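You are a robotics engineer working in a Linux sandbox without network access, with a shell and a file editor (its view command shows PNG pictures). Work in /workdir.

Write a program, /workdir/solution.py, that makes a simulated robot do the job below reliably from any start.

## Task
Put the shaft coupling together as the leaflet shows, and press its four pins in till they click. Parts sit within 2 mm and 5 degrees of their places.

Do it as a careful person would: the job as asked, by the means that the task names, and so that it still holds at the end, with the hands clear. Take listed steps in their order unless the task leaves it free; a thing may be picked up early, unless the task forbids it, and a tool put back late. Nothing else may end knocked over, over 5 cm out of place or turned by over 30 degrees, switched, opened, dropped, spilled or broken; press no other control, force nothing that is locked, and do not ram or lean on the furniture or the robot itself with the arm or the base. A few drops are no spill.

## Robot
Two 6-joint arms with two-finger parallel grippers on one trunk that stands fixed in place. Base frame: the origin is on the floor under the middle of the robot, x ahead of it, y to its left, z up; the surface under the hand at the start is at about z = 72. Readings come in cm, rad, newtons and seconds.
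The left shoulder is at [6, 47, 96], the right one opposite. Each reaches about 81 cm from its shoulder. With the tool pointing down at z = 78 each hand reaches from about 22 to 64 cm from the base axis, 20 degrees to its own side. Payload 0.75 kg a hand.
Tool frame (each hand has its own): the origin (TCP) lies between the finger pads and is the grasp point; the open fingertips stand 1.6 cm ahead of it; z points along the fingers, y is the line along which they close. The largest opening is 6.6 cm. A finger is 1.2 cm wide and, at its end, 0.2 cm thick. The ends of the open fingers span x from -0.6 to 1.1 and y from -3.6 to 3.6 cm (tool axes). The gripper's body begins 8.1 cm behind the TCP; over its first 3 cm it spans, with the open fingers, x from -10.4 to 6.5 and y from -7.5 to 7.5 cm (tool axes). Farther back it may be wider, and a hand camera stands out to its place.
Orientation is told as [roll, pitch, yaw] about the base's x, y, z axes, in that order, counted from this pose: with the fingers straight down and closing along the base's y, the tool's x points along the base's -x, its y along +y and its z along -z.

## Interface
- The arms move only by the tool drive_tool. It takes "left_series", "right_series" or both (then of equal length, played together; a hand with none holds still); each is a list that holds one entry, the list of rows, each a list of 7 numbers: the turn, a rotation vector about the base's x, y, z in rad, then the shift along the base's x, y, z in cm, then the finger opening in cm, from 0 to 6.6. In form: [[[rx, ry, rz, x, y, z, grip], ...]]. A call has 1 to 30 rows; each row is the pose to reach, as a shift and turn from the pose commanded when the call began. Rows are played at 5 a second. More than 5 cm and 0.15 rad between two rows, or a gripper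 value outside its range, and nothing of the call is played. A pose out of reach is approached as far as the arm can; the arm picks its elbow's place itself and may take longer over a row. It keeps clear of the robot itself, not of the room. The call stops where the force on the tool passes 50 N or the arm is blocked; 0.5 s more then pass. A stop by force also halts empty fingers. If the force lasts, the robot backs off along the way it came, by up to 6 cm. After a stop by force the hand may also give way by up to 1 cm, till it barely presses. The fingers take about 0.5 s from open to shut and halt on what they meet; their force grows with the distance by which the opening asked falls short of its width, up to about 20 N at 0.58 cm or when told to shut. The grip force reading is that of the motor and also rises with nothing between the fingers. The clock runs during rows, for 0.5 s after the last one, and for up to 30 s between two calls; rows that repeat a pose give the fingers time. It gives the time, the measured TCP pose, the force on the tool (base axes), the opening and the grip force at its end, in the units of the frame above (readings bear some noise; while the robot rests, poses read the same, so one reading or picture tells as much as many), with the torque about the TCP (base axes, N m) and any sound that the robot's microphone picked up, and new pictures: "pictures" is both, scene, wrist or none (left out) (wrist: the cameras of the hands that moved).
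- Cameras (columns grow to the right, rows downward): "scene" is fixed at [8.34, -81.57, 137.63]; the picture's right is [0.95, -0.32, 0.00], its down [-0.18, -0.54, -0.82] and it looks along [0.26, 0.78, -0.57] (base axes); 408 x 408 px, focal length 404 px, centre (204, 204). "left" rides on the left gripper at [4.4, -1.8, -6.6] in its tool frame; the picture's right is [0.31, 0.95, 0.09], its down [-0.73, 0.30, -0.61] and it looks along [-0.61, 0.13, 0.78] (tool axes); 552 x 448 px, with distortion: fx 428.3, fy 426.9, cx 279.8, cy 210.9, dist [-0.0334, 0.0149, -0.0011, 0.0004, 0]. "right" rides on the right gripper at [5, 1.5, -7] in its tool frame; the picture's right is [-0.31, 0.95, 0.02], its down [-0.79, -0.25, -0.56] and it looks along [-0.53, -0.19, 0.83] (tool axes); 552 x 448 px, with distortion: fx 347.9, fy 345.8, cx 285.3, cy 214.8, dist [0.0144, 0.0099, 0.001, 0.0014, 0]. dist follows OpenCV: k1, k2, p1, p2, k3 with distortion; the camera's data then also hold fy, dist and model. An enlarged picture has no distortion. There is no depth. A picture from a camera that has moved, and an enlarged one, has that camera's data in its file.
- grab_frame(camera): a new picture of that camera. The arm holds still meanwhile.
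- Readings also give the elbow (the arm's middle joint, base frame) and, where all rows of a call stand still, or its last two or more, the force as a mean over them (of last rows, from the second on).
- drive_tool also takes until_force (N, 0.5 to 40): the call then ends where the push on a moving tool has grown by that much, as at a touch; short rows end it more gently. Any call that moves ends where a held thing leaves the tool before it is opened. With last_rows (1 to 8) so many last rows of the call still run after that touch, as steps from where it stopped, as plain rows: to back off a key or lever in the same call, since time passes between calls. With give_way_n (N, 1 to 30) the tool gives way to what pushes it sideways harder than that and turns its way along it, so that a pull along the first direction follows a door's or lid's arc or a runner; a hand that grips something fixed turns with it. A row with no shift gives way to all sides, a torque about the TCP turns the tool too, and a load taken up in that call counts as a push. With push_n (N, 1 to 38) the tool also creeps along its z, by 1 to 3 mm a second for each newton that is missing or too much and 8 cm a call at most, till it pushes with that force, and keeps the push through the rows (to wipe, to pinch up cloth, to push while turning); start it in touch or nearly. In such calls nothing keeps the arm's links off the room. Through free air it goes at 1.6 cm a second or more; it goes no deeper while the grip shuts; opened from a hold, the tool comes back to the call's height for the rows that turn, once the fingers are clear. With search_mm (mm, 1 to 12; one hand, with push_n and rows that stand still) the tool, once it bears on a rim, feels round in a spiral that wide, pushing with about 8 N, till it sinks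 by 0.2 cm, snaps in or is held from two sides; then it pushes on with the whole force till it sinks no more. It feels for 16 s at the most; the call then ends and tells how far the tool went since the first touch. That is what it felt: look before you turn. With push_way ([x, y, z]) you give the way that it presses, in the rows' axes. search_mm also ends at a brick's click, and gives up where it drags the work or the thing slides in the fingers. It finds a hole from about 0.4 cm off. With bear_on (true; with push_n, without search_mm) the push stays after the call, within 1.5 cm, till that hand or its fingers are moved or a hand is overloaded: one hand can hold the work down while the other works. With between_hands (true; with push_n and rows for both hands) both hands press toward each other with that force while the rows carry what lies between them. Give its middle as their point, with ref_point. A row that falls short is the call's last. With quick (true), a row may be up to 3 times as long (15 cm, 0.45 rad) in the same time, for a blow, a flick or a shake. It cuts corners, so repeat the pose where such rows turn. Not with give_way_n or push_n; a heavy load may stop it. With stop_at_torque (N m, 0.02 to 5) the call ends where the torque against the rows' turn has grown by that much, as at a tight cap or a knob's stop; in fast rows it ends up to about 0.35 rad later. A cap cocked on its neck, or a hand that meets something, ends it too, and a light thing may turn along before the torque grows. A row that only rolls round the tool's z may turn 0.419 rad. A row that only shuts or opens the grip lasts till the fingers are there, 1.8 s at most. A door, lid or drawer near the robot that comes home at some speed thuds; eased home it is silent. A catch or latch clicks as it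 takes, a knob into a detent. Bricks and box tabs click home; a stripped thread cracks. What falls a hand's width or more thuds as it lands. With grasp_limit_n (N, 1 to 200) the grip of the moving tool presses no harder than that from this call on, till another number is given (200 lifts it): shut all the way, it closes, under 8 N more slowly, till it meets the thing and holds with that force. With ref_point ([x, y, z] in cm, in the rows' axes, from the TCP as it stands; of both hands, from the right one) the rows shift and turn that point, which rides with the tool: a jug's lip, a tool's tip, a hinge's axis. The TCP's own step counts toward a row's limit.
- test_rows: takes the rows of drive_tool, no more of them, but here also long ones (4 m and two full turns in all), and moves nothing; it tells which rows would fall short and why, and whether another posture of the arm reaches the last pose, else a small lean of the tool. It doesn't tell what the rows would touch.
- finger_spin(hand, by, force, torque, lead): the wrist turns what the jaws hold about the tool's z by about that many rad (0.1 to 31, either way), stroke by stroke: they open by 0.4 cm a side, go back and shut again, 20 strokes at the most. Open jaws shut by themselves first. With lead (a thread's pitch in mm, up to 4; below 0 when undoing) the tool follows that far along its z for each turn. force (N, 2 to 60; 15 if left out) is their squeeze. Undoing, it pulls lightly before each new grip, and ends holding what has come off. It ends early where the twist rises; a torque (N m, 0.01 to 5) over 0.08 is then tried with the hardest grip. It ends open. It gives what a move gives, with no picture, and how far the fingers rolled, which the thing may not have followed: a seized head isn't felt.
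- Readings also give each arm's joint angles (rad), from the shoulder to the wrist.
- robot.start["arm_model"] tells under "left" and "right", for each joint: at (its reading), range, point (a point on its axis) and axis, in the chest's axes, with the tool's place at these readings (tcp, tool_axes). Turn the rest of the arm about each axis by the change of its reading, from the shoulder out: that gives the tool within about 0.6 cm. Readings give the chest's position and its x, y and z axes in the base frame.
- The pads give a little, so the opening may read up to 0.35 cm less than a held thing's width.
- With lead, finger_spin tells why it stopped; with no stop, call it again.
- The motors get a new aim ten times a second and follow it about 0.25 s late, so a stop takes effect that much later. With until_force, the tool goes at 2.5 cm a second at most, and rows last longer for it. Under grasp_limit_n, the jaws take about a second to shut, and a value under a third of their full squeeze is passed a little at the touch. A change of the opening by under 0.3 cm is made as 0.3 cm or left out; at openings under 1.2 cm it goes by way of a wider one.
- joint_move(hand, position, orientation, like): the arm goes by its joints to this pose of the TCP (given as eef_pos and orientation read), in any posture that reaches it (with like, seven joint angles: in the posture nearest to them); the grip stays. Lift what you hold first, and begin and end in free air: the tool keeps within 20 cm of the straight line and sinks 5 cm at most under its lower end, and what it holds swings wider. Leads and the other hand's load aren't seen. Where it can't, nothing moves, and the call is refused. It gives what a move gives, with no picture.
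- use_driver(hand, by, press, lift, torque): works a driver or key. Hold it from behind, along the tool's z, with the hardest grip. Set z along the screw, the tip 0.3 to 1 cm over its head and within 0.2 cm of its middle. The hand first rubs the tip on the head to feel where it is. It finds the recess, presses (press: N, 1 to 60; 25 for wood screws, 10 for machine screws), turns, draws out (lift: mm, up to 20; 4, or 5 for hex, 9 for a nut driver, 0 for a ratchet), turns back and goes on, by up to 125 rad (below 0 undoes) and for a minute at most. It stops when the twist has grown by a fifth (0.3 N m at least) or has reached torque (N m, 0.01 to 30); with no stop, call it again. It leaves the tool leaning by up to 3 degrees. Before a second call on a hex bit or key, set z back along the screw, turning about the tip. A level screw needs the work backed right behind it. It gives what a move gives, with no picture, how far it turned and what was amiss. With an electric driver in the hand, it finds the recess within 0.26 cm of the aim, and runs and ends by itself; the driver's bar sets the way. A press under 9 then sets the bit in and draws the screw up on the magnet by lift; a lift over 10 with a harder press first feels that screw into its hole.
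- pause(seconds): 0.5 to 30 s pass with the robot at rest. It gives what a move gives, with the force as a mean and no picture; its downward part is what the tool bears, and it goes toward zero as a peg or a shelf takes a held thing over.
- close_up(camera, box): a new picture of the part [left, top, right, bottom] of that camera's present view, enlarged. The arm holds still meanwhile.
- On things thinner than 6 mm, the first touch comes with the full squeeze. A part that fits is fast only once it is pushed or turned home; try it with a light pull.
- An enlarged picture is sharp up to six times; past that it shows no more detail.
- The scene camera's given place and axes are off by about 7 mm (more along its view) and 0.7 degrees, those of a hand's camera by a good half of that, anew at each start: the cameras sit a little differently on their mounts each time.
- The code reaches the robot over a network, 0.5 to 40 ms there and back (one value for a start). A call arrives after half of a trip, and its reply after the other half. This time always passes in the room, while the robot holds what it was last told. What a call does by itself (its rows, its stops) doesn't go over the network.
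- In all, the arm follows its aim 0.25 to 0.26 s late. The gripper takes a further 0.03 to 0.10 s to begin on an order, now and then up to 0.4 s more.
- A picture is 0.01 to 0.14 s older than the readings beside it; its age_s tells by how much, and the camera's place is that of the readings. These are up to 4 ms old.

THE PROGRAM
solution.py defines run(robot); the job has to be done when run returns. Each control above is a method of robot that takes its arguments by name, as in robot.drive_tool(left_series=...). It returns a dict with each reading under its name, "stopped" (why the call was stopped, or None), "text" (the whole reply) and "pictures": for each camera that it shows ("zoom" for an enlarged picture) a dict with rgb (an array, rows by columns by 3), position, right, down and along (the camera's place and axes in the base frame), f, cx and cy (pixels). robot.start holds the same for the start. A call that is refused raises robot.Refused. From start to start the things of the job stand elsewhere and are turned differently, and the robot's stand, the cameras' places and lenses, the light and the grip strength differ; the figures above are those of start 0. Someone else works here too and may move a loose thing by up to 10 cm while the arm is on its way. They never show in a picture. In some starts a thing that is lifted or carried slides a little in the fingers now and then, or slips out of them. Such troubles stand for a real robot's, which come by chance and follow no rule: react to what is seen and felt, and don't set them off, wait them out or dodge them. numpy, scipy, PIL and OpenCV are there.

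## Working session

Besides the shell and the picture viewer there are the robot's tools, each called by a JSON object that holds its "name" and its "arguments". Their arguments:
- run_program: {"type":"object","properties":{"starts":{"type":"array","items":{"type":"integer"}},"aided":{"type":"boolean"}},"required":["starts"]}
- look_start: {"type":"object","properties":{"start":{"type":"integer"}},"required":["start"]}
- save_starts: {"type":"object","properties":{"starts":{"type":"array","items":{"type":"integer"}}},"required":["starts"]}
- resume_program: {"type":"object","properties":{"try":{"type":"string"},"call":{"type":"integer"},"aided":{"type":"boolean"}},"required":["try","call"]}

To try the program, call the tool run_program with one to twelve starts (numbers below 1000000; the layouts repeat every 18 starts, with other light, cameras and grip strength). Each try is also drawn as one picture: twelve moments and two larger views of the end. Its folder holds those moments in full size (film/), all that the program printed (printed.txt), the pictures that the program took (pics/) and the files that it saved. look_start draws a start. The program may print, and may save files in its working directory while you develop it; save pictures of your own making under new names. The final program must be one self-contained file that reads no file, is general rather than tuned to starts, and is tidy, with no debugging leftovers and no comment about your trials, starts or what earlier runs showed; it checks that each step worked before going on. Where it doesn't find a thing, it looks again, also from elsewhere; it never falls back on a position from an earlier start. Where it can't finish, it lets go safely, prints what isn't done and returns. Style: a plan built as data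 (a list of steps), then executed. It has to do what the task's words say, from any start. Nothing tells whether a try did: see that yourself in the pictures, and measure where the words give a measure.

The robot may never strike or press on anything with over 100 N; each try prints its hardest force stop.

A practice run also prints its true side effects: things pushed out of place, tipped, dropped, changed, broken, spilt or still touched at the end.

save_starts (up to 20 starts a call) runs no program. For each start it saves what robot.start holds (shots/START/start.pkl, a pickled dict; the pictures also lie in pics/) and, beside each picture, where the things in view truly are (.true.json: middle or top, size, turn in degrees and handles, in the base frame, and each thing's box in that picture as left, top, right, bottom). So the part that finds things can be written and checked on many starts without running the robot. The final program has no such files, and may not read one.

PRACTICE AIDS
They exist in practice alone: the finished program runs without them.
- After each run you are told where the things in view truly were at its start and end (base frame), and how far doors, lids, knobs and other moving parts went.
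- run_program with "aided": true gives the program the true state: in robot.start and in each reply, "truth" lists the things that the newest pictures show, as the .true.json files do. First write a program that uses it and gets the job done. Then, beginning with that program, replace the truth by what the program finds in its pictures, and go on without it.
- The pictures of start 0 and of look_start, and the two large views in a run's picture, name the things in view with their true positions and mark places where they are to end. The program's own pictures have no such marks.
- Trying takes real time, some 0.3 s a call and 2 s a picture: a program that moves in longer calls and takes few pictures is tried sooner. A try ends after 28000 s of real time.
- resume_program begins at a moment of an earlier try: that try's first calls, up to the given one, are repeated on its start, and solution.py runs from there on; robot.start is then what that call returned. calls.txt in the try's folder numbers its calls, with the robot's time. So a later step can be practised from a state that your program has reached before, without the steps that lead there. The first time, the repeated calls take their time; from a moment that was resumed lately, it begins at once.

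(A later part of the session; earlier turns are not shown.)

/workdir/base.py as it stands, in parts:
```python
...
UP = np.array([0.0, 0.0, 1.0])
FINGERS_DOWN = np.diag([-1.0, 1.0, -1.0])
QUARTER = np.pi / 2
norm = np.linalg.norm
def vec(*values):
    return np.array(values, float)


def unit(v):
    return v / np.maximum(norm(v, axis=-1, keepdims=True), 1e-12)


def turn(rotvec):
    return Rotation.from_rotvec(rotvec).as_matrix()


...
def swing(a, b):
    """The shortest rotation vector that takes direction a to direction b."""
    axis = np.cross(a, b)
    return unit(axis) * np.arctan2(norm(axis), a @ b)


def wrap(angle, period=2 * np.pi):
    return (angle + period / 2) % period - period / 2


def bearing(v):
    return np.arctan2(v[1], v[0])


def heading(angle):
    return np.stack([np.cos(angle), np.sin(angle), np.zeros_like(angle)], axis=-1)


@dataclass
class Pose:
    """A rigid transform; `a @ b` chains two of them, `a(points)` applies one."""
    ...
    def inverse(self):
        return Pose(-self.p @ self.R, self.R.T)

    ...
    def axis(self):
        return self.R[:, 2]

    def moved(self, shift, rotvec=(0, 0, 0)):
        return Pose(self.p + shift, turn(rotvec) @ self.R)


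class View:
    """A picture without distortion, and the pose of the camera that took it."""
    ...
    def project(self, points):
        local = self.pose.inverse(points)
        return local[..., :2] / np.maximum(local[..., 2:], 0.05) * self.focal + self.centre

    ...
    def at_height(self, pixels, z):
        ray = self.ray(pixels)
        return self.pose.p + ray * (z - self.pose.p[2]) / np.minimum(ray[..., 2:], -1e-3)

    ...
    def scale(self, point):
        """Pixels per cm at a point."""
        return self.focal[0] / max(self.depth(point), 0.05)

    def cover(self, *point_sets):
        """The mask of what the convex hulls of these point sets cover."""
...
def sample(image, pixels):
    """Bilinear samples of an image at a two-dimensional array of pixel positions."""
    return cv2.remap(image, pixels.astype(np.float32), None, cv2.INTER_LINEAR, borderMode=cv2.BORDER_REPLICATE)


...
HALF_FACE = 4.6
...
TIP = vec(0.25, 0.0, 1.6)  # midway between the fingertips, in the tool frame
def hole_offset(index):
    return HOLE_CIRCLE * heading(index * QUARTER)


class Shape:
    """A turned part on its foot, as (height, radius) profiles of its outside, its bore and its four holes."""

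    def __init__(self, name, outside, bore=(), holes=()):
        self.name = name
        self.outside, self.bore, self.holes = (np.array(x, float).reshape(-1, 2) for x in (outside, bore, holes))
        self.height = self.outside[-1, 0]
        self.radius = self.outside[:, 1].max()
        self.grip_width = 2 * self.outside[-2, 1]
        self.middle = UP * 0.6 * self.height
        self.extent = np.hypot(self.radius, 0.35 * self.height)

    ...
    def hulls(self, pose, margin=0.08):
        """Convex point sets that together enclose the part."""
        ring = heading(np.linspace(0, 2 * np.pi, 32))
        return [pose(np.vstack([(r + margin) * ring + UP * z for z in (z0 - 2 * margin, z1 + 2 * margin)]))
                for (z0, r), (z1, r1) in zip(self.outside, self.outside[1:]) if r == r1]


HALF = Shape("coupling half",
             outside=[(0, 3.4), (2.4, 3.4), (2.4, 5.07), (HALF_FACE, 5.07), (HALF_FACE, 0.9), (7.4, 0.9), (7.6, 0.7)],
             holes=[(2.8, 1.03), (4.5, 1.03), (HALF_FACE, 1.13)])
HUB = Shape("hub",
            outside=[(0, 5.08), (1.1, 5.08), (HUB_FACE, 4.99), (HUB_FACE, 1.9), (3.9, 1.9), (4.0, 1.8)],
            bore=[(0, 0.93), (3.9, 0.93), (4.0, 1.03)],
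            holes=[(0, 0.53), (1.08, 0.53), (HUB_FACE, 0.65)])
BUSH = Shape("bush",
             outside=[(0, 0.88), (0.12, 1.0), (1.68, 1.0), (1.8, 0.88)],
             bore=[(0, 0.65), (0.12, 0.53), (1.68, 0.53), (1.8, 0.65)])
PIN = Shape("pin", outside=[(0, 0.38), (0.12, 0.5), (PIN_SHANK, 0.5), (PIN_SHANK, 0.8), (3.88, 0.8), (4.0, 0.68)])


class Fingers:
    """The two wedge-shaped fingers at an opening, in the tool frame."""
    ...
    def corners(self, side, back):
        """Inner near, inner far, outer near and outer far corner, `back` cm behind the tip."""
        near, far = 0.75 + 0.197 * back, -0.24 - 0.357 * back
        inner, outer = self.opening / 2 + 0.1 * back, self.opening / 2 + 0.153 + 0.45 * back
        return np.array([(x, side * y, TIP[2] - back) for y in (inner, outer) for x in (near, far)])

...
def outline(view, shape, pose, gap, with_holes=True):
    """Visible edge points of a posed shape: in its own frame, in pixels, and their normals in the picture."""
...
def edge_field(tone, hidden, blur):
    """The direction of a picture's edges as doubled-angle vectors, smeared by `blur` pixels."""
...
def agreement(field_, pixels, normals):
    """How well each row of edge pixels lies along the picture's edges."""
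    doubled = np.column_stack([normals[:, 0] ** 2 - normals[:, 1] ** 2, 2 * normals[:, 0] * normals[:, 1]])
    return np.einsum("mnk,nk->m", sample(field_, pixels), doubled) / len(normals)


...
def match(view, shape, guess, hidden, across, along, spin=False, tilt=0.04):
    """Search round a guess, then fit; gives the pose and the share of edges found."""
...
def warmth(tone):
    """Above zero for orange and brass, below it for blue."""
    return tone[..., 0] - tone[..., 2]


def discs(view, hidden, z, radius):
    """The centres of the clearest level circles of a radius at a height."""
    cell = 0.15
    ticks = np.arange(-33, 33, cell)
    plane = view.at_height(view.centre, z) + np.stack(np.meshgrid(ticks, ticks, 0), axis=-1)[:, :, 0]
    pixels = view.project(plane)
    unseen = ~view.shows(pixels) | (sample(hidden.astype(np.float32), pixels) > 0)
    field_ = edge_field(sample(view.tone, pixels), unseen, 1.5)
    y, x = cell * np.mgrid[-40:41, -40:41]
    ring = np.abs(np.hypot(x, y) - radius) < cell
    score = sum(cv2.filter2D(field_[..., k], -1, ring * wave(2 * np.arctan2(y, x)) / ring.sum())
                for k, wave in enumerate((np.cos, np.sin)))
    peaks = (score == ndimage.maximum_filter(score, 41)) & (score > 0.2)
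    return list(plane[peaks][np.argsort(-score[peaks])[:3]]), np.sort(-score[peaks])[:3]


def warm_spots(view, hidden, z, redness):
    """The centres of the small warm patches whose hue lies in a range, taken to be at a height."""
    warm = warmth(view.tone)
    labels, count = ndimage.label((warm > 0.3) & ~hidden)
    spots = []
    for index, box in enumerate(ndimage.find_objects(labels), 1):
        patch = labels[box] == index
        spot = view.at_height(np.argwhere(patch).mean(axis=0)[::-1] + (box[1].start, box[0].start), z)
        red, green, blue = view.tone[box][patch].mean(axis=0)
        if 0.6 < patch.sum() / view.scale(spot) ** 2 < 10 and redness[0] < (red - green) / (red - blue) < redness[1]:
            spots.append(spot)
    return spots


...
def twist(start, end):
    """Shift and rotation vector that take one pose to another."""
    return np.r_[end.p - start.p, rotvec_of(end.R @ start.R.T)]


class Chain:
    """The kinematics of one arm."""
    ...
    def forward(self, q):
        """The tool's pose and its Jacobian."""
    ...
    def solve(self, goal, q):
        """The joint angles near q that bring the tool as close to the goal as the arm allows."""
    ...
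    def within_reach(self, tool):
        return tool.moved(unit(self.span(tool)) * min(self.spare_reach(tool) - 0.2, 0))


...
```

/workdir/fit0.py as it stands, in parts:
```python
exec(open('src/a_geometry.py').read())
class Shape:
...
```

```bash
cd /workdir && python3 - <<'E'
s=open('src/c_vision.py').read()
s=s.replace("return list(plane[peaks][np.argsort(-score[peaks])[:3]]), np.sort(-score[peaks])[:3]","return list(plane[peaks][np.argsort(-score[peaks])[:3]])").replace("(score > 0.2)","(score > 0.3)")
s=s.replace("    warm = warmth(view.tone)\n    labels, count = ndimage.label((warm > 0.3) & ~hidden)","    labels = ndimage.label((warmth(view.tone) > 0.3) & ~hidden)[0]")
s+='''

def tone_round(view, centre, radius):
    """The usual colour on a level circle."""
    return np.median(sample(view.tone, view.project(centre + radius * CIRCLE)[None])[0], axis=0)


def candidates(view, hidden, shape, foot):
    """Where a shape may stand with its foot at about a height, the likeliest place first."""
    if shape.redness:
        top = 0.7 * shape.height
        spots = sorted(warm_spots(view, hidden, foot + top, shape.redness),
                       key=lambda spot: norm(view.project(spot) - view.centre))
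    else:
        top = shape.face
        spots = [spot for spot in discs(view, hidden, foot + top, shape.radius)
                 if (warmth(tone_round(view, spot, 2.2)) < -0.26) == (shape is HALF)]
    return [Pose(spot - UP * top) for spot in spots]


def tray_outline(view, hidden, spot):
    """The corners of what the picture shows of the tray under a spot."""
    tray, table = tone_round(view, spot, 2.5), np.median(view.tone[~hidden], axis=0)
    alike = (norm(view.tone - tray, axis=2) < 0.5 * norm(table - tray)) & ~hidden
    labels = ndimage.label(ndimage.binary_opening(alike, iterations=2))[0]
    votes = np.bincount(labels[view.cover(spot + 3 * CIRCLE)], minlength=2)
    pixels = np.vstack([np.argwhere(labels == votes[1:].argmax() + 1)[:, ::-1], view.project(spot + 2 * CIRCLE)])
    return view.at_height(cv2.convexHull(pixels.astype(np.float32))[:, 0], spot[2])


def standing_heights(view, hidden, shape, base, face, seated):
    """How far a shape stands out of each hole in a base's face; None for an empty hole."""
    field_ = edge_field(view.tone, hidden, 1.5)
    plain = warmth(tone_round(view, base(UP * face), 4.8))
    rim = (shape.bore[-1, 1] + 0.1 if len(shape.bore) else 0.45) * CIRCLE
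    trials = seated + np.arange(-0.5, shape.height - seated + 0.3, 0.025)
    heights = []
    for hole in range(4):
        tops = base(hole_offset(hole) + UP * (face + trials[:, None]))
        points, _, normals = outline(view, shape, base @ Pose(hole_offset(hole) + UP * (face + seated - shape.height)), 4)
        shown = points[:, 2] > shape.height - seated - 0.01
        scores = agreement(field_, view.project(tops[:, None] + (points[shown] - UP * shape.height) @ base.R.T), normals[shown])
        coloured = np.mean(warmth(sample(view.tone, view.project(tops[:, None] + rim))) > max(plain, 0) + 0.12, axis=1) > 0.5
        heights.append(trials[coloured][scores[coloured].argmax()] if coloured.any() else None)
    return heights
'''
open('src/c_vision.py','w').write(s)

s=open('src/a_geometry.py').read()
s=s.replace('''@dataclass
class Pose''','''CIRCLE = heading(np.linspace(0, 2 * np.pi, 32, endpoint=False))


@dataclass
class Pose''')
open('src/a_geometry.py','w').write(s)

s=open('src/b_shapes.py').read()
s=s.replace("def __init__(self, name, outside, bore=(), holes=()):\n        self.name = name","def __init__(self, name, outside, bore=(), holes=(), redness=None):\n        self.name, self.redness = name, redness")
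s=s.replace("        self.radius = self.out","        self.face = self.holes[-1, 0] if len(holes) else self.height\n        self.radius = self.out")
s=s.replace("        ring = heading(np.linspace(0, 2 * np.pi, 32))\n","").replace("(r + margin) * ring","(r + margin) * CIRCLE")
s=s.replace("(1.68, 0.53), (1.8, 0.65)])","(1.68, 0.53), (1.8, 0.65)],\n             redness=(0.36, 1.2))")
s=s.replace('PIN = Shape("pin", outside=','PIN = Shape("pin",\n            outside=').replace("(4.0, 0.68)])","(4.0, 0.68)],\n            redness=(-0.3, 0.44))")
open('src/b_shapes.py','w').write(s)
E
cat > src/e_arm.py <<'E'


NO_FORCE = np.zeros(3)
WIDE_OPEN = 6.6


class Setback(Exception):
    """Something did not go as meant; the step has to look afresh and try again."""


def hand_at(tip, yaw=0.0, pitch=0.0):
    """The tool pose with its fingertips at a point; it faces along `yaw`, and `pitch` points the fingers that way."""
    R = turn(UP * yaw) @ turn(vec(0, -pitch, 0)) @ FINGERS_DOWN
    return Pose(tip - R @ TIP, R)


class Arm:
    """One arm: follows poses and forces in spite of its soft, sticky joints."""
    STIFFNESS = vec(4300, 26500, 22700, 1040, 3700, 1040)  # N cm per rad
    FRICTION = vec(0.0053, 0.0031, 0.0078, 0.0015, 0.0012, 0.0049)  # rad of lag without load
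    GEAR_LOSS = vec(0, 0.5, 0, 0, 0, 0)  # share of a joint's load that adds to its friction

    def __init__(self, robot, side, state):
        self.robot, self.side, self.state = robot, side, state
        self.chain = Chain(state["arm_model"][side], vec(*state["chest position"]))
        self.command = self.joints
        self.opening = min(self.width, WIDE_OPEN)
        self.level = np.eye(3)
        self.trim = np.zeros(6)
        self.force = NO_FORCE
        self.clicks = 0

    def sensed(self, name):
        return self.state[f"{self.side}_{name}"]

    @property
    def width(self):
        return self.sensed("gripper_width")

    @property
    def reading(self):
        return Pose(vec(*self.sensed("eef_pos")),
                    Rotation.from_euler("xyz", self.sensed("orientation")).as_matrix() @ FINGERS_DOWN)

    @property
    def joints(self):
        return self.chain.solve(self.reading, vec(*self.sensed("joint angles"))[self.chain.used])

    @property
    def tool(self):
        """The tool's pose, freed of the tilt error that the camera has found in the readings."""
        reading = self.reading
        return Pose(reading.p, self.level @ reading.R)

    def as_read(self, goal):
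        return Pose(goal.p, self.level.T @ goal.R)

    def spare_reach(self, goal):
        return self.chain.spare_reach(self.as_read(goal))

    def outward(self, point):
        """The bearing of a point from the shoulder."""
        return bearing(point - self.chain.shoulder)

    def joints_for(self, goal, near):
        return self.chain.solve(self.chain.within_reach(self.as_read(goal)), near)

    def aim(self, q, step, force=NO_FORCE):
        """The command that brings the joints to q, coming by `step`, while the fingertips exert a force."""
        tool, jacobian = self.chain.forward(q)
        sag = vec(0, 0.003 + 4.9e-4 * jacobian[2, 1], 3.2e-4 * jacobian[2, 2], 0, 0, 0)
        load = sag + jacobian.T @ np.r_[force, np.cross(tool.R @ TIP, force)] / self.STIFFNESS
        return q + self.trim + load + (self.FRICTION + self.GEAR_LOSS * np.abs(load)) * np.clip(step / 0.0015, -1, 1)

    def note(self, reply, command):
        self.state.update(reply)
        self.command = command
        self.clicks += any(sound in str(reply.get("heard")) for sound in ("snap", "click"))
        if reply.get("heard"): log("heard", reply["heard"])  # DEBUG
        if reply["stopped"]:
            self.command, self.force = self.joints, NO_FORCE
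            raise Setback(reply["stopped"])

    def go(self, goal):
        """Move a short way through free air."""
        start = self.joints
        q = self.joints_for(goal, start)
        command = np.clip(self.aim(q, q - start), *self.chain.limits.T)
        pose = self.chain.forward(command)[0]
        like = np.zeros(len(self.chain.used))
        like[self.chain.used] = command
        self.note(self.robot.joint_move(
            hand=self.side, position=pose.p.tolist(), like=like.tolist(),
            orientation=Rotation.from_matrix(pose.R @ FINGERS_DOWN).as_euler("xyz").tolist()), command)
        self.force = NO_FORCE
        self.trim = 0.97 * self.trim + 0.25 * np.clip(q - self.joints, -0.02, 0.02)

    def settle(self, goal, point=TIP, within=0.06):
        """Go to a pose again and again until a point that rides with the tool is where it should be."""
        for _ in range(8):
            self.go(goal)
            miss = self.tool(point) - goal(point)
            if norm(miss[:2]) < within and abs(miss[2]) < 0.15:
                break
        log("settle", _, miss, "spare", round(self.spare_reach(goal), 1))  # DEBUG
        if norm(miss) > within + 0.25:
            raise Setback("the hand does not get to its place")

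    def play(self, commands, **options):
        """Command a list of joint angles, in rows no longer than the robot takes."""
        path = [self.command]
        for q in commands:
            move = twist(self.chain.forward(path[-1])[0], self.chain.forward(q)[0])
            path += list(np.linspace(path[-1], q, 2 + int(max(norm(move[:3]) / 4.5, norm(move[3:]) / 0.135)))[1:])
        for first in range(1, len(path), 30):
            batch = path[first:first + 30]
            start = self.chain.forward(self.command)[0]
            moves = [twist(start, self.chain.forward(q)[0]) for q in batch]
            rows = [np.r_[move[3:], move[:3], self.opening].tolist() for move in moves]
            self.note(self.robot.drive_tool(**{f"{self.side}_series": [rows]}, **options), batch[-1])

    def slide(self, goal, force=NO_FORCE, pace=0.2, start=None):
        """Move in a straight line, `pace` cm a row, while the force at the fingertips goes over to a new one."""
        start, q = start or self.tool, self.joints
        move = twist(start, goal)
        count = int(np.ceil(max(norm(move[:3]) / pace, norm(move[3:]) / min(0.15 * pace, 0.11),
                                norm(force - self.force) / 1.5, 2)))
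        commands, origin = [], q
        for share in np.linspace(0, 1, count + 1)[1:]:
            q = self.joints_for(start.moved(share * move[:3], share * move[3:]), q)
            commands.append(self.aim(q, q - origin, self.force + share * (force - self.force)))
        self.force = force
        self.play(commands + commands[-1:])

    def relax(self):
        """Stop pushing."""
        self.slide(self.tool)

    def travel(self, goal, height):
        """Rise till the fingertips are at a height, cross over, and come down at the goal."""
        for end in (self.tool, goal):
            over = end.moved(UP * max(height - end(TIP)[2], 0))
            move = twist(self.tool, over)
            if norm(move[:3]) > 1 or norm(move[3:]) > 0.1:
                self.slide(over, pace=2.5)
        self.go(goal)

    def grip(self, opening, squeeze=200):
        if opening != self.opening or opening == 0:
            self.opening = opening
            self.play([self.command] * 3, grasp_limit_n=squeeze)
E
cat > src/f_hand.py <<'E'


# ---------------------------------------------------------------- hands

@dataclass
class Load:
    """A part in the fingers: how it sits in the tool frame, where it stood, and the level found there."""
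    shape: Shape
    seat: Pose
    origin: Pose
    level: np.ndarray


class Hand(Arm):
    """An arm with its camera and what its fingers hold."""

    def __init__(self, robot, side, state):
        super().__init__(robot, side, state)
        self.lens = View(robot.grab_frame(camera=side)["pictures"][side], self.reading.inverse)
        self.lens_score = 0.5
        self.load = None

    def view(self, point=None, radius=None):
        """A new picture: whole, or enlarged round a point."""
        if point is None:
            picture = self.robot.grab_frame(camera=self.side)["pictures"][self.side]
        else:
            local = self.tool.inverse(point)
            half = np.clip(radius * self.lens.scale(local) / self.lens.size[1], 1 / 12, 0.49) * self.lens.size
            middle = np.clip(self.lens.project(local), half, self.lens.size - half)
            box = np.round([*(middle - half), *(middle + half)]).astype(int).tolist()
            picture = self.robot.close_up(camera=self.side, box=box)["pictures"]["zoom"]
        return self.placed(View(picture))

    def placed(self, view):
        view.pose = self.tool @ self.lens.pose
        return view

    def hulls(self, margin=0.08):
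        """The fingers and their load, which hide what lies behind them."""
        load = self.load.shape.hulls(self.tool @ self.load.seat) if self.load else []
        return Fingers(self.width).hulls(self.tool, margin) + load

    def check_lens(self, view):
        """Learn from the open fingertips in a picture how the camera sits."""
        if self.lens_score < 0.92:
            pose, score = match(view, Fingers(self.width), self.tool, view.cover(), 1.3, 1.3, tilt=0.006)
            log("lens", self.side, round(score, 2), (self.tool.inverse @ pose).p)  # DEBUG
            if score > self.lens_score:
                self.lens.pose, self.lens_score = pose.inverse @ view.pose, score
                self.placed(view)

    def spot(self, shape, guess, across, along, clutter=()):
        """The pose of an upright part near a guess, or None. What it shows of the vertical levels the readings."""
        view = self.view(guess(shape.middle), 1.15 * shape.extent + across)
        pose, score = match(view, shape, guess, view.cover(*self.hulls(), *clutter), across, along, spin=True)
        lean = swing(pose.axis, UP)
        log("spot", shape.name, round(score, 2), pose.p, "off", pose.p - guess.p, "lean", np.degrees(lean[:2]), pic=(view, shape, pose))  # DEBUG
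        if score < 0.42 or norm(lean) > 0.22:
            return None
        seen = self.tool.inverse @ pose
        self.level = turn(lean) @ self.level
        return self.tool @ seen

    def see(self, shape, guess, doubt=0.6, clutter=()):
        """The pose of a part that should be within `doubt` cm of a guess."""
        pose = self.spot(shape, guess, doubt, doubt, clutter) or self.spot(shape, guess, doubt + 1, doubt, clutter)
        if pose is None:
            raise Setback(f"the {shape.name} is not where it was")
        return pose

    def check_load(self):
        """See how the held part sits in the fingers now."""
        shape, guess = self.load.shape, self.tool @ self.load.seat
        if abs(self.width - shape.grip_width) > 0.55:
            raise Setback(f"the {shape.name} is not in the fingers")
        view = self.view(guess(shape.middle), 1.15 * shape.extent + 0.8)
        hidden = view.cover(*Fingers(self.width).hulls(self.tool))
        pose, score = match(view, shape, guess, hidden, 0.4, 0.3)
        log("load", shape.name, round(score, 2), (self.tool.inverse @ pose).p, (self.tool.inverse @ pose).axis, self.width, pic=(view, shape, pose))  # DEBUG
        if score < 0.3:
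            raise Setback(f"the {shape.name} sits badly in the fingers")
        self.load.seat = self.tool.inverse @ pose

    def carrying(self, foot, yaw, pitch):
        """The tool pose that holds the load upright with its foot at a point."""
        R = hand_at(foot, yaw, pitch).R
        R = turn(swing(R @ self.load.seat.axis, UP)) @ R
        return Pose(foot - R @ self.load.seat.p, R)

    def least_pitch(self, tip, yaw):
        """How far the fingers must point forward to work at a place with reach to spare."""
        return next((pitch for pitch in np.arange(0, 0.8, 0.04) if self.spare_reach(hand_at(tip, yaw, pitch)) > 2), 0.8)
E
cat > src/g_job.py <<'E'


# ---------------------------------------------------------------- the job

@dataclass(frozen=True)
class Grasp:
    """Where a part is taken (cm over its foot), with what opening, and with which squeezes in turn (N)."""
    height: float
    opening: float
    squeezes: tuple


@dataclass(frozen=True)
class Fit:
    """How a small part goes into the four holes of a large one."""
    part: Shape
    base: Shape
    proud: float  # how far its top stands over the face when it is home
    entry: float  # how deep the fingers set it in before it is pressed
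    swivel: float  # how far the hand may face away from the radius through the hole
    press_opening: float
    clicks: bool


GRASPS = {BUSH: Grasp(1.15, 3.3, (4,)), PIN: Grasp(3.2, 3.2, (7, 200)),
          HUB: Grasp(2.3, WIDE_OPEN, (200,)), HALF: Grasp(5.6, 4.0, (200,))}
BUSHES = Fit(BUSH, HALF, proud=0.3, entry=0.3, swivel=0.9, press_opening=1.3, clicks=False)
PINS = Fit(PIN, HUB, proud=1.2, entry=1.6, swivel=0.55, press_opening=0.0, clicks=True)
HUB_SEAT = HALF_FACE + BUSHES.proud
TRAY_FLOOR = 0.4
SEAT_TOLERANCE = 0.15
EASY_REACH = 56.0
LOOKOUTS = [vec(x, y, 0) for x in (38, 50, 26) for y in (4, 20, 36, -4, -20, -36)]


class Job:
    """The work on the coupling. A step's method returns True once it has seen that the step is done."""

    def __init__(self, robot):
        state = dict(robot.start)
        self.hands = [Hand(robot, side, state) for side in ("left", "right")]
        self.parked = set()
        self.table = 72.0
        self.places = {}
        self.trays = []
        self.top = HALF

    # ---- moving about

    @property
    def clear(self):
        """The height at which things pass over the coupling."""
        return self.table + HUB_SEAT + HUB.height + 1.5

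    def travel(self, hand, goal):
        """Take one hand to a pose, with the other one out of its way."""
        for other in self.hands:
            if other is not hand:
                self.park(other)
        self.parked.discard(hand)
        hand.travel(goal, self.clear + (GRASPS[hand.load.shape].height if hand.load else 0))

    def park(self, hand):
        if hand not in self.parked:
            hand.travel(hand_at(vec(30, 0.85 * hand.chain.shoulder[1], self.table + 26)), self.clear)
            self.parked.add(hand)

    def hover(self, hand, point, height, yaw, pitch):
        """Bring the fingertips to a height over a point, and as far back as the camera needs to see it."""
        back = 0.45 * max(height - 3, 0) + np.tan(pitch) * height
        self.travel(hand, hand_at(point + UP * height - back * heading(yaw), yaw, pitch))

    def nearest_hand(self, point):
        return min(self.hands, key=lambda hand: norm(point - hand.chain.shoulder))

    # ---- finding things

    def foot_height(self, shape):
        return self.table + (0 if shape is HALF else HUB_SEAT if shape is self.top else TRAY_FLOOR)

    def scan(self, spot, shapes):
        """Look down at a spot on the table; notes and returns those of the shapes that are found there."""
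        hand, target = self.nearest_hand(spot), vec(*spot[:2], self.table)
        eye = vec(np.clip(target[0] - 8, 22, 27), target[1], self.table + 36)
        pose = hand_at(eye, 0, np.arctan2(target[0] - eye[0], 36) + 0.05 + np.arcsin(hand.lens.pose.axis[0]))
        self.travel(hand, pose.moved(eye - pose(hand.lens.pose.p)))
        hand.grip(WIDE_OPEN)
        view = hand.view()
        hand.check_lens(view)
        found = []
        for shape in shapes:
            hidden = view.cover(*hand.hulls(0.3))
            if shape.redness and self.top in self.places:
                hidden |= view.cover(np.vstack(self.top.hulls(self.places[self.top], 1.0)))
            for guess in candidates(view, hidden, shape, self.foot_height(shape))[:5]:
                level = hand.level
                pose = hand.spot(shape, guess, 1.2, 2.5)
                if pose and abs(pose.p[2] - guess.p[2]) < 2.4:
                    self.places[shape] = pose
                    found.append(shape)
                    hand.placed(view)
                    if shape.redness:
                        self.trays.append(tray_outline(view, hidden, pose.p))
                    break
                hand.level = level
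        return found

    def search(self, shape):
        """Find a part, beginning where one was last seen."""
        spots = LOOKOUTS
        if shape in self.places:
            last = self.places[shape].p
            spots = [last] + sorted(LOOKOUTS, key=lambda spot: norm((spot - last)[:2]))
        if not any(self.scan(spot, [shape]) for spot in spots):
            raise Setback(f"no {shape.name} is to be found")
        return self.places[shape]

    def close_in(self, hand, shape):
        """Hover over a part with open fingers and see where it is; looks for it anew if it has been moved."""
        for _ in range(3):
            guess = self.places[shape]
            yaw, top = hand.outward(guess.p), guess(UP * shape.face)
            self.hover(hand, top, self.clear + 1.5 - top[2], yaw, hand.least_pitch(top - 3 * heading(yaw), yaw))
            hand.grip(WIDE_OPEN)
            pose = hand.spot(shape, guess, 2.2, 1.5)
            if pose:
                self.places[shape] = pose
                return pose
            self.search(shape)
        raise Setback(f"the {shape.name} cannot be made out from close by")

    def inspect(self, hand, fit):
        """How much too high the part in each hole stands; None for an empty hole."""
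        base = self.places[fit.base] = hand.see(fit.base, self.close_in(hand, fit.base))
        view = hand.view(base(UP * (fit.base.face + fit.proud)), 5.5)
        hidden = view.cover(*hand.hulls(), fit.base.hulls(base)[-1])
        heights = standing_heights(view, hidden, fit.part, base, fit.base.face, fit.proud)
        log("inspect", heights, true_state(hand.state))  # DEBUG
        return [None if height is None else height - fit.proud for height in heights]

    # ---- handling things

    def take(self, hand, shape, yaw, pitch):
        """Close the fingers on a part that has just been seen."""
        grasp, pose = GRASPS[shape], self.places[shape]
        self.hover(hand, pose(UP * shape.height), 3.0, yaw, pitch)
        pose = hand.see(shape, pose, 1.0)
        hand.grip(grasp.opening)
        hand.go(hand_at(pose(UP * (shape.height + 0.7)), yaw, pitch))
        pose = hand.see(shape, pose)
        hand.settle(hand_at(pose(UP * grasp.height), yaw, pitch), within=0.1)
        hand.load = Load(shape, hand.tool.inverse @ pose, pose, hand.level)
        for squeeze in grasp.squeezes:
            hand.grip(0, squeeze)

    def release(self, hand):
        """Let go and draw the fingers off."""
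        hand.relax()
        shape, hand.load = hand.load.shape, None
        hand.grip(min(hand.width + 1.1, WIDE_OPEN))
        if shape is HUB:
            hand.trim = np.zeros(6)
        hand.slide(hand.tool.moved(UP * (shape.height - GRASPS[shape].height + 1.0)), pace=0.5)

    def put_back(self, hand):
        """Stand a held part where it was taken from."""
        load = hand.load
        if hand.width < 0.6:
            hand.load = None
            return
        hand.level = load.level
        goal = load.origin @ load.seat.inverse
        if load.shape is not self.top and norm(goal.p - hand.tool.p) > 0.5:
            self.travel(hand, goal.moved(UP * 2.5))
            hand.go(goal.moved(UP * 0.4))
            hand.go(goal.moved(UP * 0.4))
            hand.slide(goal.moved(-UP * 0.1))
        self.release(hand)

    def stance(self, hand, fit, hole):
        """The yaw and pitch with which a hand can work at a hole."""
        base = self.places[fit.base]
        mouth = base(hole_offset(hole) + UP * fit.base.face)
        off_radius = wrap(hand.outward(mouth) - bearing(mouth - base.p), np.pi)
        yaw = hand.outward(mouth) - off_radius + np.clip(off_radius, -fit.swivel, fit.swivel)
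        return yaw, hand.least_pitch(mouth + UP * fit.part.height, yaw)

    def insert(self, hand, fit, hole, yaw, pitch):
        """Set the held part into a hole, as deep as it goes lightly."""
        def over(height):
            return hand.carrying(self.places[fit.base](hole_offset(hole) + UP * (fit.base.face + height)), yaw, pitch)

        self.travel(hand, over(4.5))
        for doubt, height in ((1.5, 1.0), (0.4, 0.2)):
            hand.check_load()
            self.places[fit.base] = hand.see(fit.base, self.places[fit.base], doubt)
            hand.settle(over(height), hand.load.seat.p, within=0.3 * height)
        hand.slide(over(-fit.entry), -2 * UP, 0.12, start=over(0.2))
        short = hand.tool(hand.load.seat.p)[2] - over(-fit.entry)(hand.load.seat.p)[2]
        log("inserted short", short, true_state(hand.state))  # DEBUG
        if short > 0.6 * fit.entry:
            raise Setback(f"the {fit.part.name} does not enter its hole")
        self.release(hand)
        return fit.part.height - fit.entry + short

    def press(self, hand, fit, hole, height):
        """Press a part that stands `height` cm out of a hole home with the fingertips."""
        yaw, pitch = self.stance(hand, fit, hole)
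        lowest = Fingers(0).corners(1, 0)[0] if pitch > 0.05 else TIP

        def at(z):
            mouth = self.places[fit.base](hole_offset(hole) + UP * (fit.base.face + z))
            pose = hand_at(mouth, yaw, pitch)
            return pose.moved(mouth - pose(lowest))

        if norm(twist(hand.tool, at(height + 1.0))) > 2:
            self.travel(hand, at(height + 1.5))
            self.places[fit.base] = hand.see(fit.base, self.places[fit.base], 1.0)
        hand.go(at(height + 0.8))
        self.places[fit.base] = hand.see(fit.base, self.places[fit.base])
        hand.grip(fit.press_opening)
        hand.settle(at(height + 0.35), lowest, within=0.08)
        hand.slide(at(height), start=at(height + 0.35))
        force, clicks = 3.0, hand.clicks
        while force < 34:
            height = (hand.tool(lowest) - at(0)(lowest))[2]
            hand.slide(at(height - 0.25), -force * UP)
            offset = hand.tool(lowest) - at(0)(lowest)
            log("press", force, offset, hand.sensed("force"), true_state(hand.state))  # DEBUG
            if hand.clicks > clicks or offset[2] < fit.proud - (0.5 if fit.clicks else 0.25) or norm(offset[:2]) > 0.8:
                break
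            if height - offset[2] < 0.1:
                force += 3.0 if force < 12 else 2.0
        hand.relax()
        hand.slide(hand.tool.moved(UP * 3), pace=1.0)

    def work_spot(self):
        """A place that both hands reach and to which the coupling can slide straight without meeting a tray."""
        def depth_in(corners, points):
            hull = cv2.convexHull(corners[:, :2].astype(np.float32))
            return np.array([cv2.pointPolygonTest(hull, (float(x), float(y)), True) for x, y, _ in points])

        def stretch(point):
            return max(EASY_REACH, *(norm((point - hand.chain.shoulder)[:2]) for hand in self.hands))

        here = self.places[self.top].p
        known_table = np.vstack([*self.trays, here + HALF.radius * CIRCLE])
        spots = [here + vec(x, y, 0) for x in range(-24, 12) for y in range(-20, 21)]
        for spot in sorted(spots, key=lambda spot: stretch(spot) + 0.15 * norm(spot - here)):
            path = np.linspace(here, spot, 12)
            gaps = [-depth_in(tray, path) for tray in self.trays]
            if depth_in(known_table, [spot])[0] > 4 and all(gap.min() >= min(gap[0], 5.5) for gap in gaps):
                return spot if stretch(spot) < stretch(here) - 1.5 else None
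        return None

    def drag(self, hand, shift):
        """Slide what the fingers hold over the table, pulling only as hard as it takes."""
        start, way, pull = hand.tool, unit(shift), 2.0
        for _ in range(30):
            done = (hand.tool.p - start.p) @ way
            if done > norm(shift) - 0.7:
                break
            stride = min(2.5, norm(shift) - done)
            hand.slide(start.moved((done + stride) * way), pull * way, 0.5, start=start.moved(done * way))
            lag = done + stride - (hand.tool.p - start.p) @ way
            log("drag", pull, lag, twist(start, hand.tool), true_state(hand.state))  # DEBUG
            pull = np.clip(pull + 0.6 * lag, 0, 16)

    # ---- steps

    def survey(self):
        for spot in LOOKOUTS[:6]:
            self.scan(spot, [shape for shape in (HALF, HUB, BUSH, PIN) if shape.redness or shape not in self.places])
        for shape in (HALF, HUB, BUSH, PIN):
            if shape not in self.places:
                self.search(shape)
        self.table = np.median([pose.p[2] - self.foot_height(shape) + self.table for shape, pose in self.places.items()])
        log("table", self.table, trays=(self.trays, self.places))  # DEBUG
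        return True

    def bring_near(self):
        if self.work_spot() is None:
            return True
        hand = self.nearest_hand(self.places[self.top].p)
        here = self.close_in(hand, self.top).p
        spot = self.work_spot()
        log("work spot", here, spot)  # DEBUG
        if spot is not None:
            yaw = hand.outward(here)
            self.take(hand, self.top, yaw, max(hand.least_pitch(end + UP * self.top.height, yaw) for end in (here, spot)))
            self.drag(hand, spot - here)
            self.places[self.top] = Pose((hand.tool @ hand.load.seat).p)
            self.release(hand)
            self.close_in(hand, self.top)
        return False

    def fill_holes(self, fit, count):
        hand = self.nearest_hand(self.places[fit.part].p)
        excess = self.inspect(hand, fit)
        empty = [hole for hole in range(4) if excess[hole] is None]
        proud = [hole for hole in range(4) if hole not in empty and excess[hole] > SEAT_TOLERANCE]
        if not proud and 4 - len(empty) >= count:
            return True
        if not self.bring_near():
            return False
        if proud:
            self.press(hand, fit, proud[0], fit.proud + excess[proud[0]])
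            return False
        stances = {hole: self.stance(hand, fit, hole) for hole in empty}
        hole = max(empty, key=lambda hole: stances[hole][1])
        (yaw, pitch), level = stances[hole], hand.level
        if self.nearest_hand(self.search(fit.part).p) is not hand:
            return False
        part = self.close_in(hand, fit.part)
        pitch = max(pitch, hand.least_pitch(part(UP * fit.part.height), hand.outward(part.p)))
        log("stance", hole, np.degrees([yaw, pitch]))  # DEBUG
        self.take(hand, fit.part, hand.outward(part.p), pitch)
        hand.level = level
        self.press(hand, fit, hole, self.insert(hand, fit, hole, yaw, pitch))
        return False

    def mount_hub(self):
        hand = self.nearest_hand(self.places[HUB].p)
        if self.top is HUB:
            half, hub = self.places[HALF], self.close_in(hand, HUB)
            log("hub on half", half.inverse(hub.p), np.degrees(wrap(bearing(hub.R[:, 0]) - bearing(half.R[:, 0]), QUARTER)), true_state(hand.state))  # DEBUG
            return True
        hub = self.close_in(hand, HUB)
        pitch = hand.least_pitch(hub(UP * HUB.height), hand.outward(hub.p) + QUARTER / 2)
        half = self.close_in(hand, HALF)
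        if not self.bring_near():
            return False
        yaw = hand.outward(half.p)
        pitch = max(pitch, hand.least_pitch(half(UP * (HALF.height + HUB.height)), yaw))
        hand.settle(hand_at(half(UP * (HALF.height + GRASPS[HUB].height + 0.3)), yaw, pitch), within=0.2)
        half = self.places[HALF] = hand.see(HALF, half)
        level = hand.level
        hub = self.close_in(hand, HUB)
        spin = hand.outward(hub.p) - yaw
        spin += wrap(bearing(hub.R[:, 0]) - bearing(half.R[:, 0]) - spin, QUARTER)
        self.take(hand, HUB, yaw + spin, pitch)
        hand.check_load()
        hand.level = level
        quarters = np.round((bearing(hand.load.origin.R[:, 0]) - spin - bearing(half.R[:, 0])) / QUARTER)

        def over(height):
            return half @ Pose(UP * height, turn(UP * quarters * QUARTER)) @ hand.load.seat.inverse

        self.travel(hand, over(HALF.height + 3))
        hand.go(over(HALF.height + 1.5))
        hand.go(over(HALF.height + 1))
        hand.check_load()
        hand.settle(over(HALF.height + 0.3), hand.load.seat.p)
        hand.slide(over(HUB_SEAT - 0.1), pace=0.12, start=over(HALF.height + 0.3))
        short = half.inverse((hand.tool @ hand.load.seat).p)[2] - HUB_SEAT
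        log("hub short", short, true_state(hand.state))  # DEBUG
        if short > 1.5:
            raise Setback("the hub does not go onto the shaft")
        self.places[HUB], self.top = hand.tool @ hand.load.seat, HUB
        self.release(hand)
        return False

    def clear_hands(self):
        for hand in self.hands:
            self.park(hand)
        return True

    def recover(self):
        """After a setback: stop pushing and stand what is held back in its place."""
        for hand in self.hands:
            if norm(hand.force):
                hand.relax()
            if hand.load:
                self.put_back(hand)


@dataclass(frozen=True)
class Step:
    aim: str
    action: object
    arguments: tuple = ()


PLAN = [
    Step("find the parts", Job.survey),
    *(Step(f"press bush {count} into the coupling half", Job.fill_holes, (BUSHES, count)) for count in (1, 2, 3, 4)),
    Step("put the hub on the shaft, its holes over the bushes", Job.mount_hub),
    *(Step(f"press pin {count} in till it clicks", Job.fill_holes, (PINS, count)) for count in (1, 2, 3, 4)),
    Step("take the hands away", Job.clear_hands),
]


def run(robot):
    job = Job(robot)
    for index, step in enumerate(PLAN):
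        for _ in range(7):
            log("=====", step.aim)  # DEBUG
            try:
                job.recover()
                if step.action(job, *step.arguments):
                    break
            except (Setback, robot.Refused) as trouble:
                print(f"{step.aim}: {trouble}")
                log("SETBACK", trouble, true_state(job.hands[0].state))  # DEBUG
        else:
            print("Not done:", "; ".join(step.aim for step in PLAN[index:]))
            return
    print("clicks", sum(h.clicks for h in job.hands), "time", job.hands[0].state["time"])  # DEBUG
E
cat > debug.py <<'E'


np.set_printoptions(precision=2, suppress=True, linewidth=250)
_LOG = open("log.txt", "w"); _N = [0, 0.0]; _TRUTH = {}
def _fmt(x):
    if isinstance(x, (float, np.floating)): return f"{x:.2f}"
    if isinstance(x, list): return "[" + " ".join(_fmt(y) for y in x) + "]"
    return str(x)
def log(*a, pic=None, trays=None):
    print(_N[0], *[_fmt(x) for x in a], file=_LOG, flush=True)
    import pickle
    if pic:
        v, sh, p = pic
        with open("fits.pkl", "ab") as f: pickle.dump((_N[0], a[0], sh.name, v.pose.p, v.pose.R, v.focal, v.centre, p.p, p.R, _HANDS[0].tool.p, _HANDS[0].tool.R, _HANDS[0].width), f)
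    if trays:
        pickle.dump((trays[0], {k.name: v.p for k, v in trays[1].items()}), open("trays.pkl", "wb"))
def true_state(st):
    T = st.get("truth")
    if not T: return ""
    H = [t for t in T if t["name"] == "coupling half"]
    if not H: return "T?"
    c = vec(*H[0]["centre"]); out = [f"T half{H[0]['centre']}/{H[0]['yaw']:.0f}/{H[0]['tilt']}"]
    for t in T:
        if t["name"] in ("rubber bush", "coupling pin", "coupling hub") and norm(vec(*t["centre"])[:2] - c[:2]) < 7:
            d = vec(*t["centre"]) - c
            out.append(f"{t['name'][-4:].strip()} r{norm(d[:2]):.1f} z{d[2] - {'ush': .2, 'pin': 1.5, 'hub': 3.1}[t['name'][-3:]]:+.1f} t{t['tilt']}" + (f" y{(t['yaw'] - H[0]['yaw'] + 45) % 90 - 45:.0f}" if "hub" in t["name"] else ""))
    return "; ".join(out)
_HANDS = [None]
_view = Hand.view
def _view2(self, *a, **k):
    _HANDS[0] = self
    return _view(self, *a, **k)
Hand.view = _view2
class _Counted:
    def __init__(self, robot): self._r = robot
    def __getattr__(self, name):
        x = getattr(self._r, name)
        if name in ("start", "Refused"): return x
        def call(**k):
            r = x(**k); _N[0] += 1
            return r
        return call
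_run = run
def run(robot):
    import time; t = time.time()
    _run(_Counted(robot)); print("calls", _N[0], "real", round(time.time() - t), "cpu", round(time.process_time()))
E
cat > build.sh <<'E'
#!/bin/bash
# build.sh [debug]
cd /workdir
cat src/*.py | grep -v '# DEBUG' > base.py
if [ "$1" = debug ]; then cat src/*.py debug.py > solution.py; else cp base.py solution.py; fi
python3 -m py_compile solution.py
E
chmod +x build.sh; ./build.sh debug
```

```text
(no output)
```

{"name": "run_program", "arguments": {"starts": [1], "aided": true}}

```text
start 1: the program ran to its end; ended at 759 s after 709 calls; force stops 0; side effects: none; picture: runs/018_start1/film.png
truly, at the start (base frame, cm): coupling half middle [45.5, 3.8, 76.8], turned 149.0 degrees; coupling hub middle [46.3, -18.5, 75.3], turned -132.0 degrees; rubber bush middle [33.2, -12.2, 74.2], turned -73.0 degrees; rubber bush middle [35.3, -16.8, 74.2], turned -8.0 degrees; rubber bush middle [35.6, -21.9, 74.2], turned -97.0 degrees; rubber bush middle [35.3, -25.7, 74.2], turned -62.0 degrees; coupling pin middle [36.5, 28.9, 75.3], turned 140.0 degrees; coupling pin middle [38.6, 20.2, 75.3], turned 86.0 degrees; coupling pin middle [42.5, 34.2, 75.3], turned -115.0 degrees; coupling pin middle [47.7, 22.6, 75.3], turned 110.0 degrees; coupling bush tray middle [40.0, -19.4, 73.6], turned -88.0 degrees; coupling pin tray middle [41.0, 28.0, 73.9], turned -74.0 degrees; flapped carton near flap middle [61.5, 12.3, 83.0], turned to 180.6 degrees (shut 0.0, open 186.0); shaft coupling leaflet middle [66.0, -21.5, 86.2], turned -85.0 degrees; steel sleeve middle [67.3, 34.0, 79.6], turned 82.0 degrees; rusty steel sleeve middle [70.4, 35.2, 82.2], turned -123.0 degrees
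truly, at the end (base frame, cm): coupling half middle [35.8, 1.0, 76.8], turned 144.0 degrees; coupling hub middle [35.8, 1.0, 79.8], turned -125.0 degrees; rubber bush middle [36.4, -2.5, 76.9], turned -69.0 degrees; rubber bush middle [32.4, 0.4, 76.9], turned 1.0 degrees; rubber bush middle [39.3, 1.6, 76.9], turned -82.0 degrees; rubber bush middle [35.3, 4.4, 76.9], turned -35.0 degrees; coupling pin middle [36.5, 28.9, 75.3], turned 140.0 degrees; coupling pin middle [38.6, 20.2, 75.3], turned 86.0 degrees; coupling bush tray middle [40.0, -19.4, 73.6], turned -88.0 degrees; flapped carton near flap middle [62.0, 11.0, 83.0], turned to 180.6 degrees (shut 0.0, open 186.0); coupling pin tray middle [41.0, 28.0, 73.9], turned -74.0 degrees
truly, parts that move: flapped carton near flap turns from 0 (shut) to 186 (open) degrees: 180.6 at the start, 180.6 to 180.6 on the way, 180.6 at the end; flapped carton left flap turns from 0 (shut) to 130 (open) degrees: 130 at the start, 130 to 130 on the way, 130 at the end; flapped carton right flap turns from 0 (shut) to 178 (open) degrees: 178 at the start, 178 to 179.7 on the way, 179.7 at the end
press pin 1 in till it clicks: the pin cannot be made out from close by
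press pin 1 in till it clicks: the pin cannot be made out from close by
press pin 1 in till it clicks: the pin cannot be made out from close by
press pin 1 in till it clicks: the hub cannot be made out from close by
press pin 1 in till it clicks: the hub cannot be made out from close by
press pin 1 in till it clicks: the hub cannot be made out from close by
press pin 1 in till it clicks: the hub cannot be made out from close by
Not done: press pin 1 in till it clicks; press pin 2 in till it clicks; press pin 3 in till it clicks; press pin 4 in till it clicks; take the hands away
calls 709 real 804 cpu 33
```

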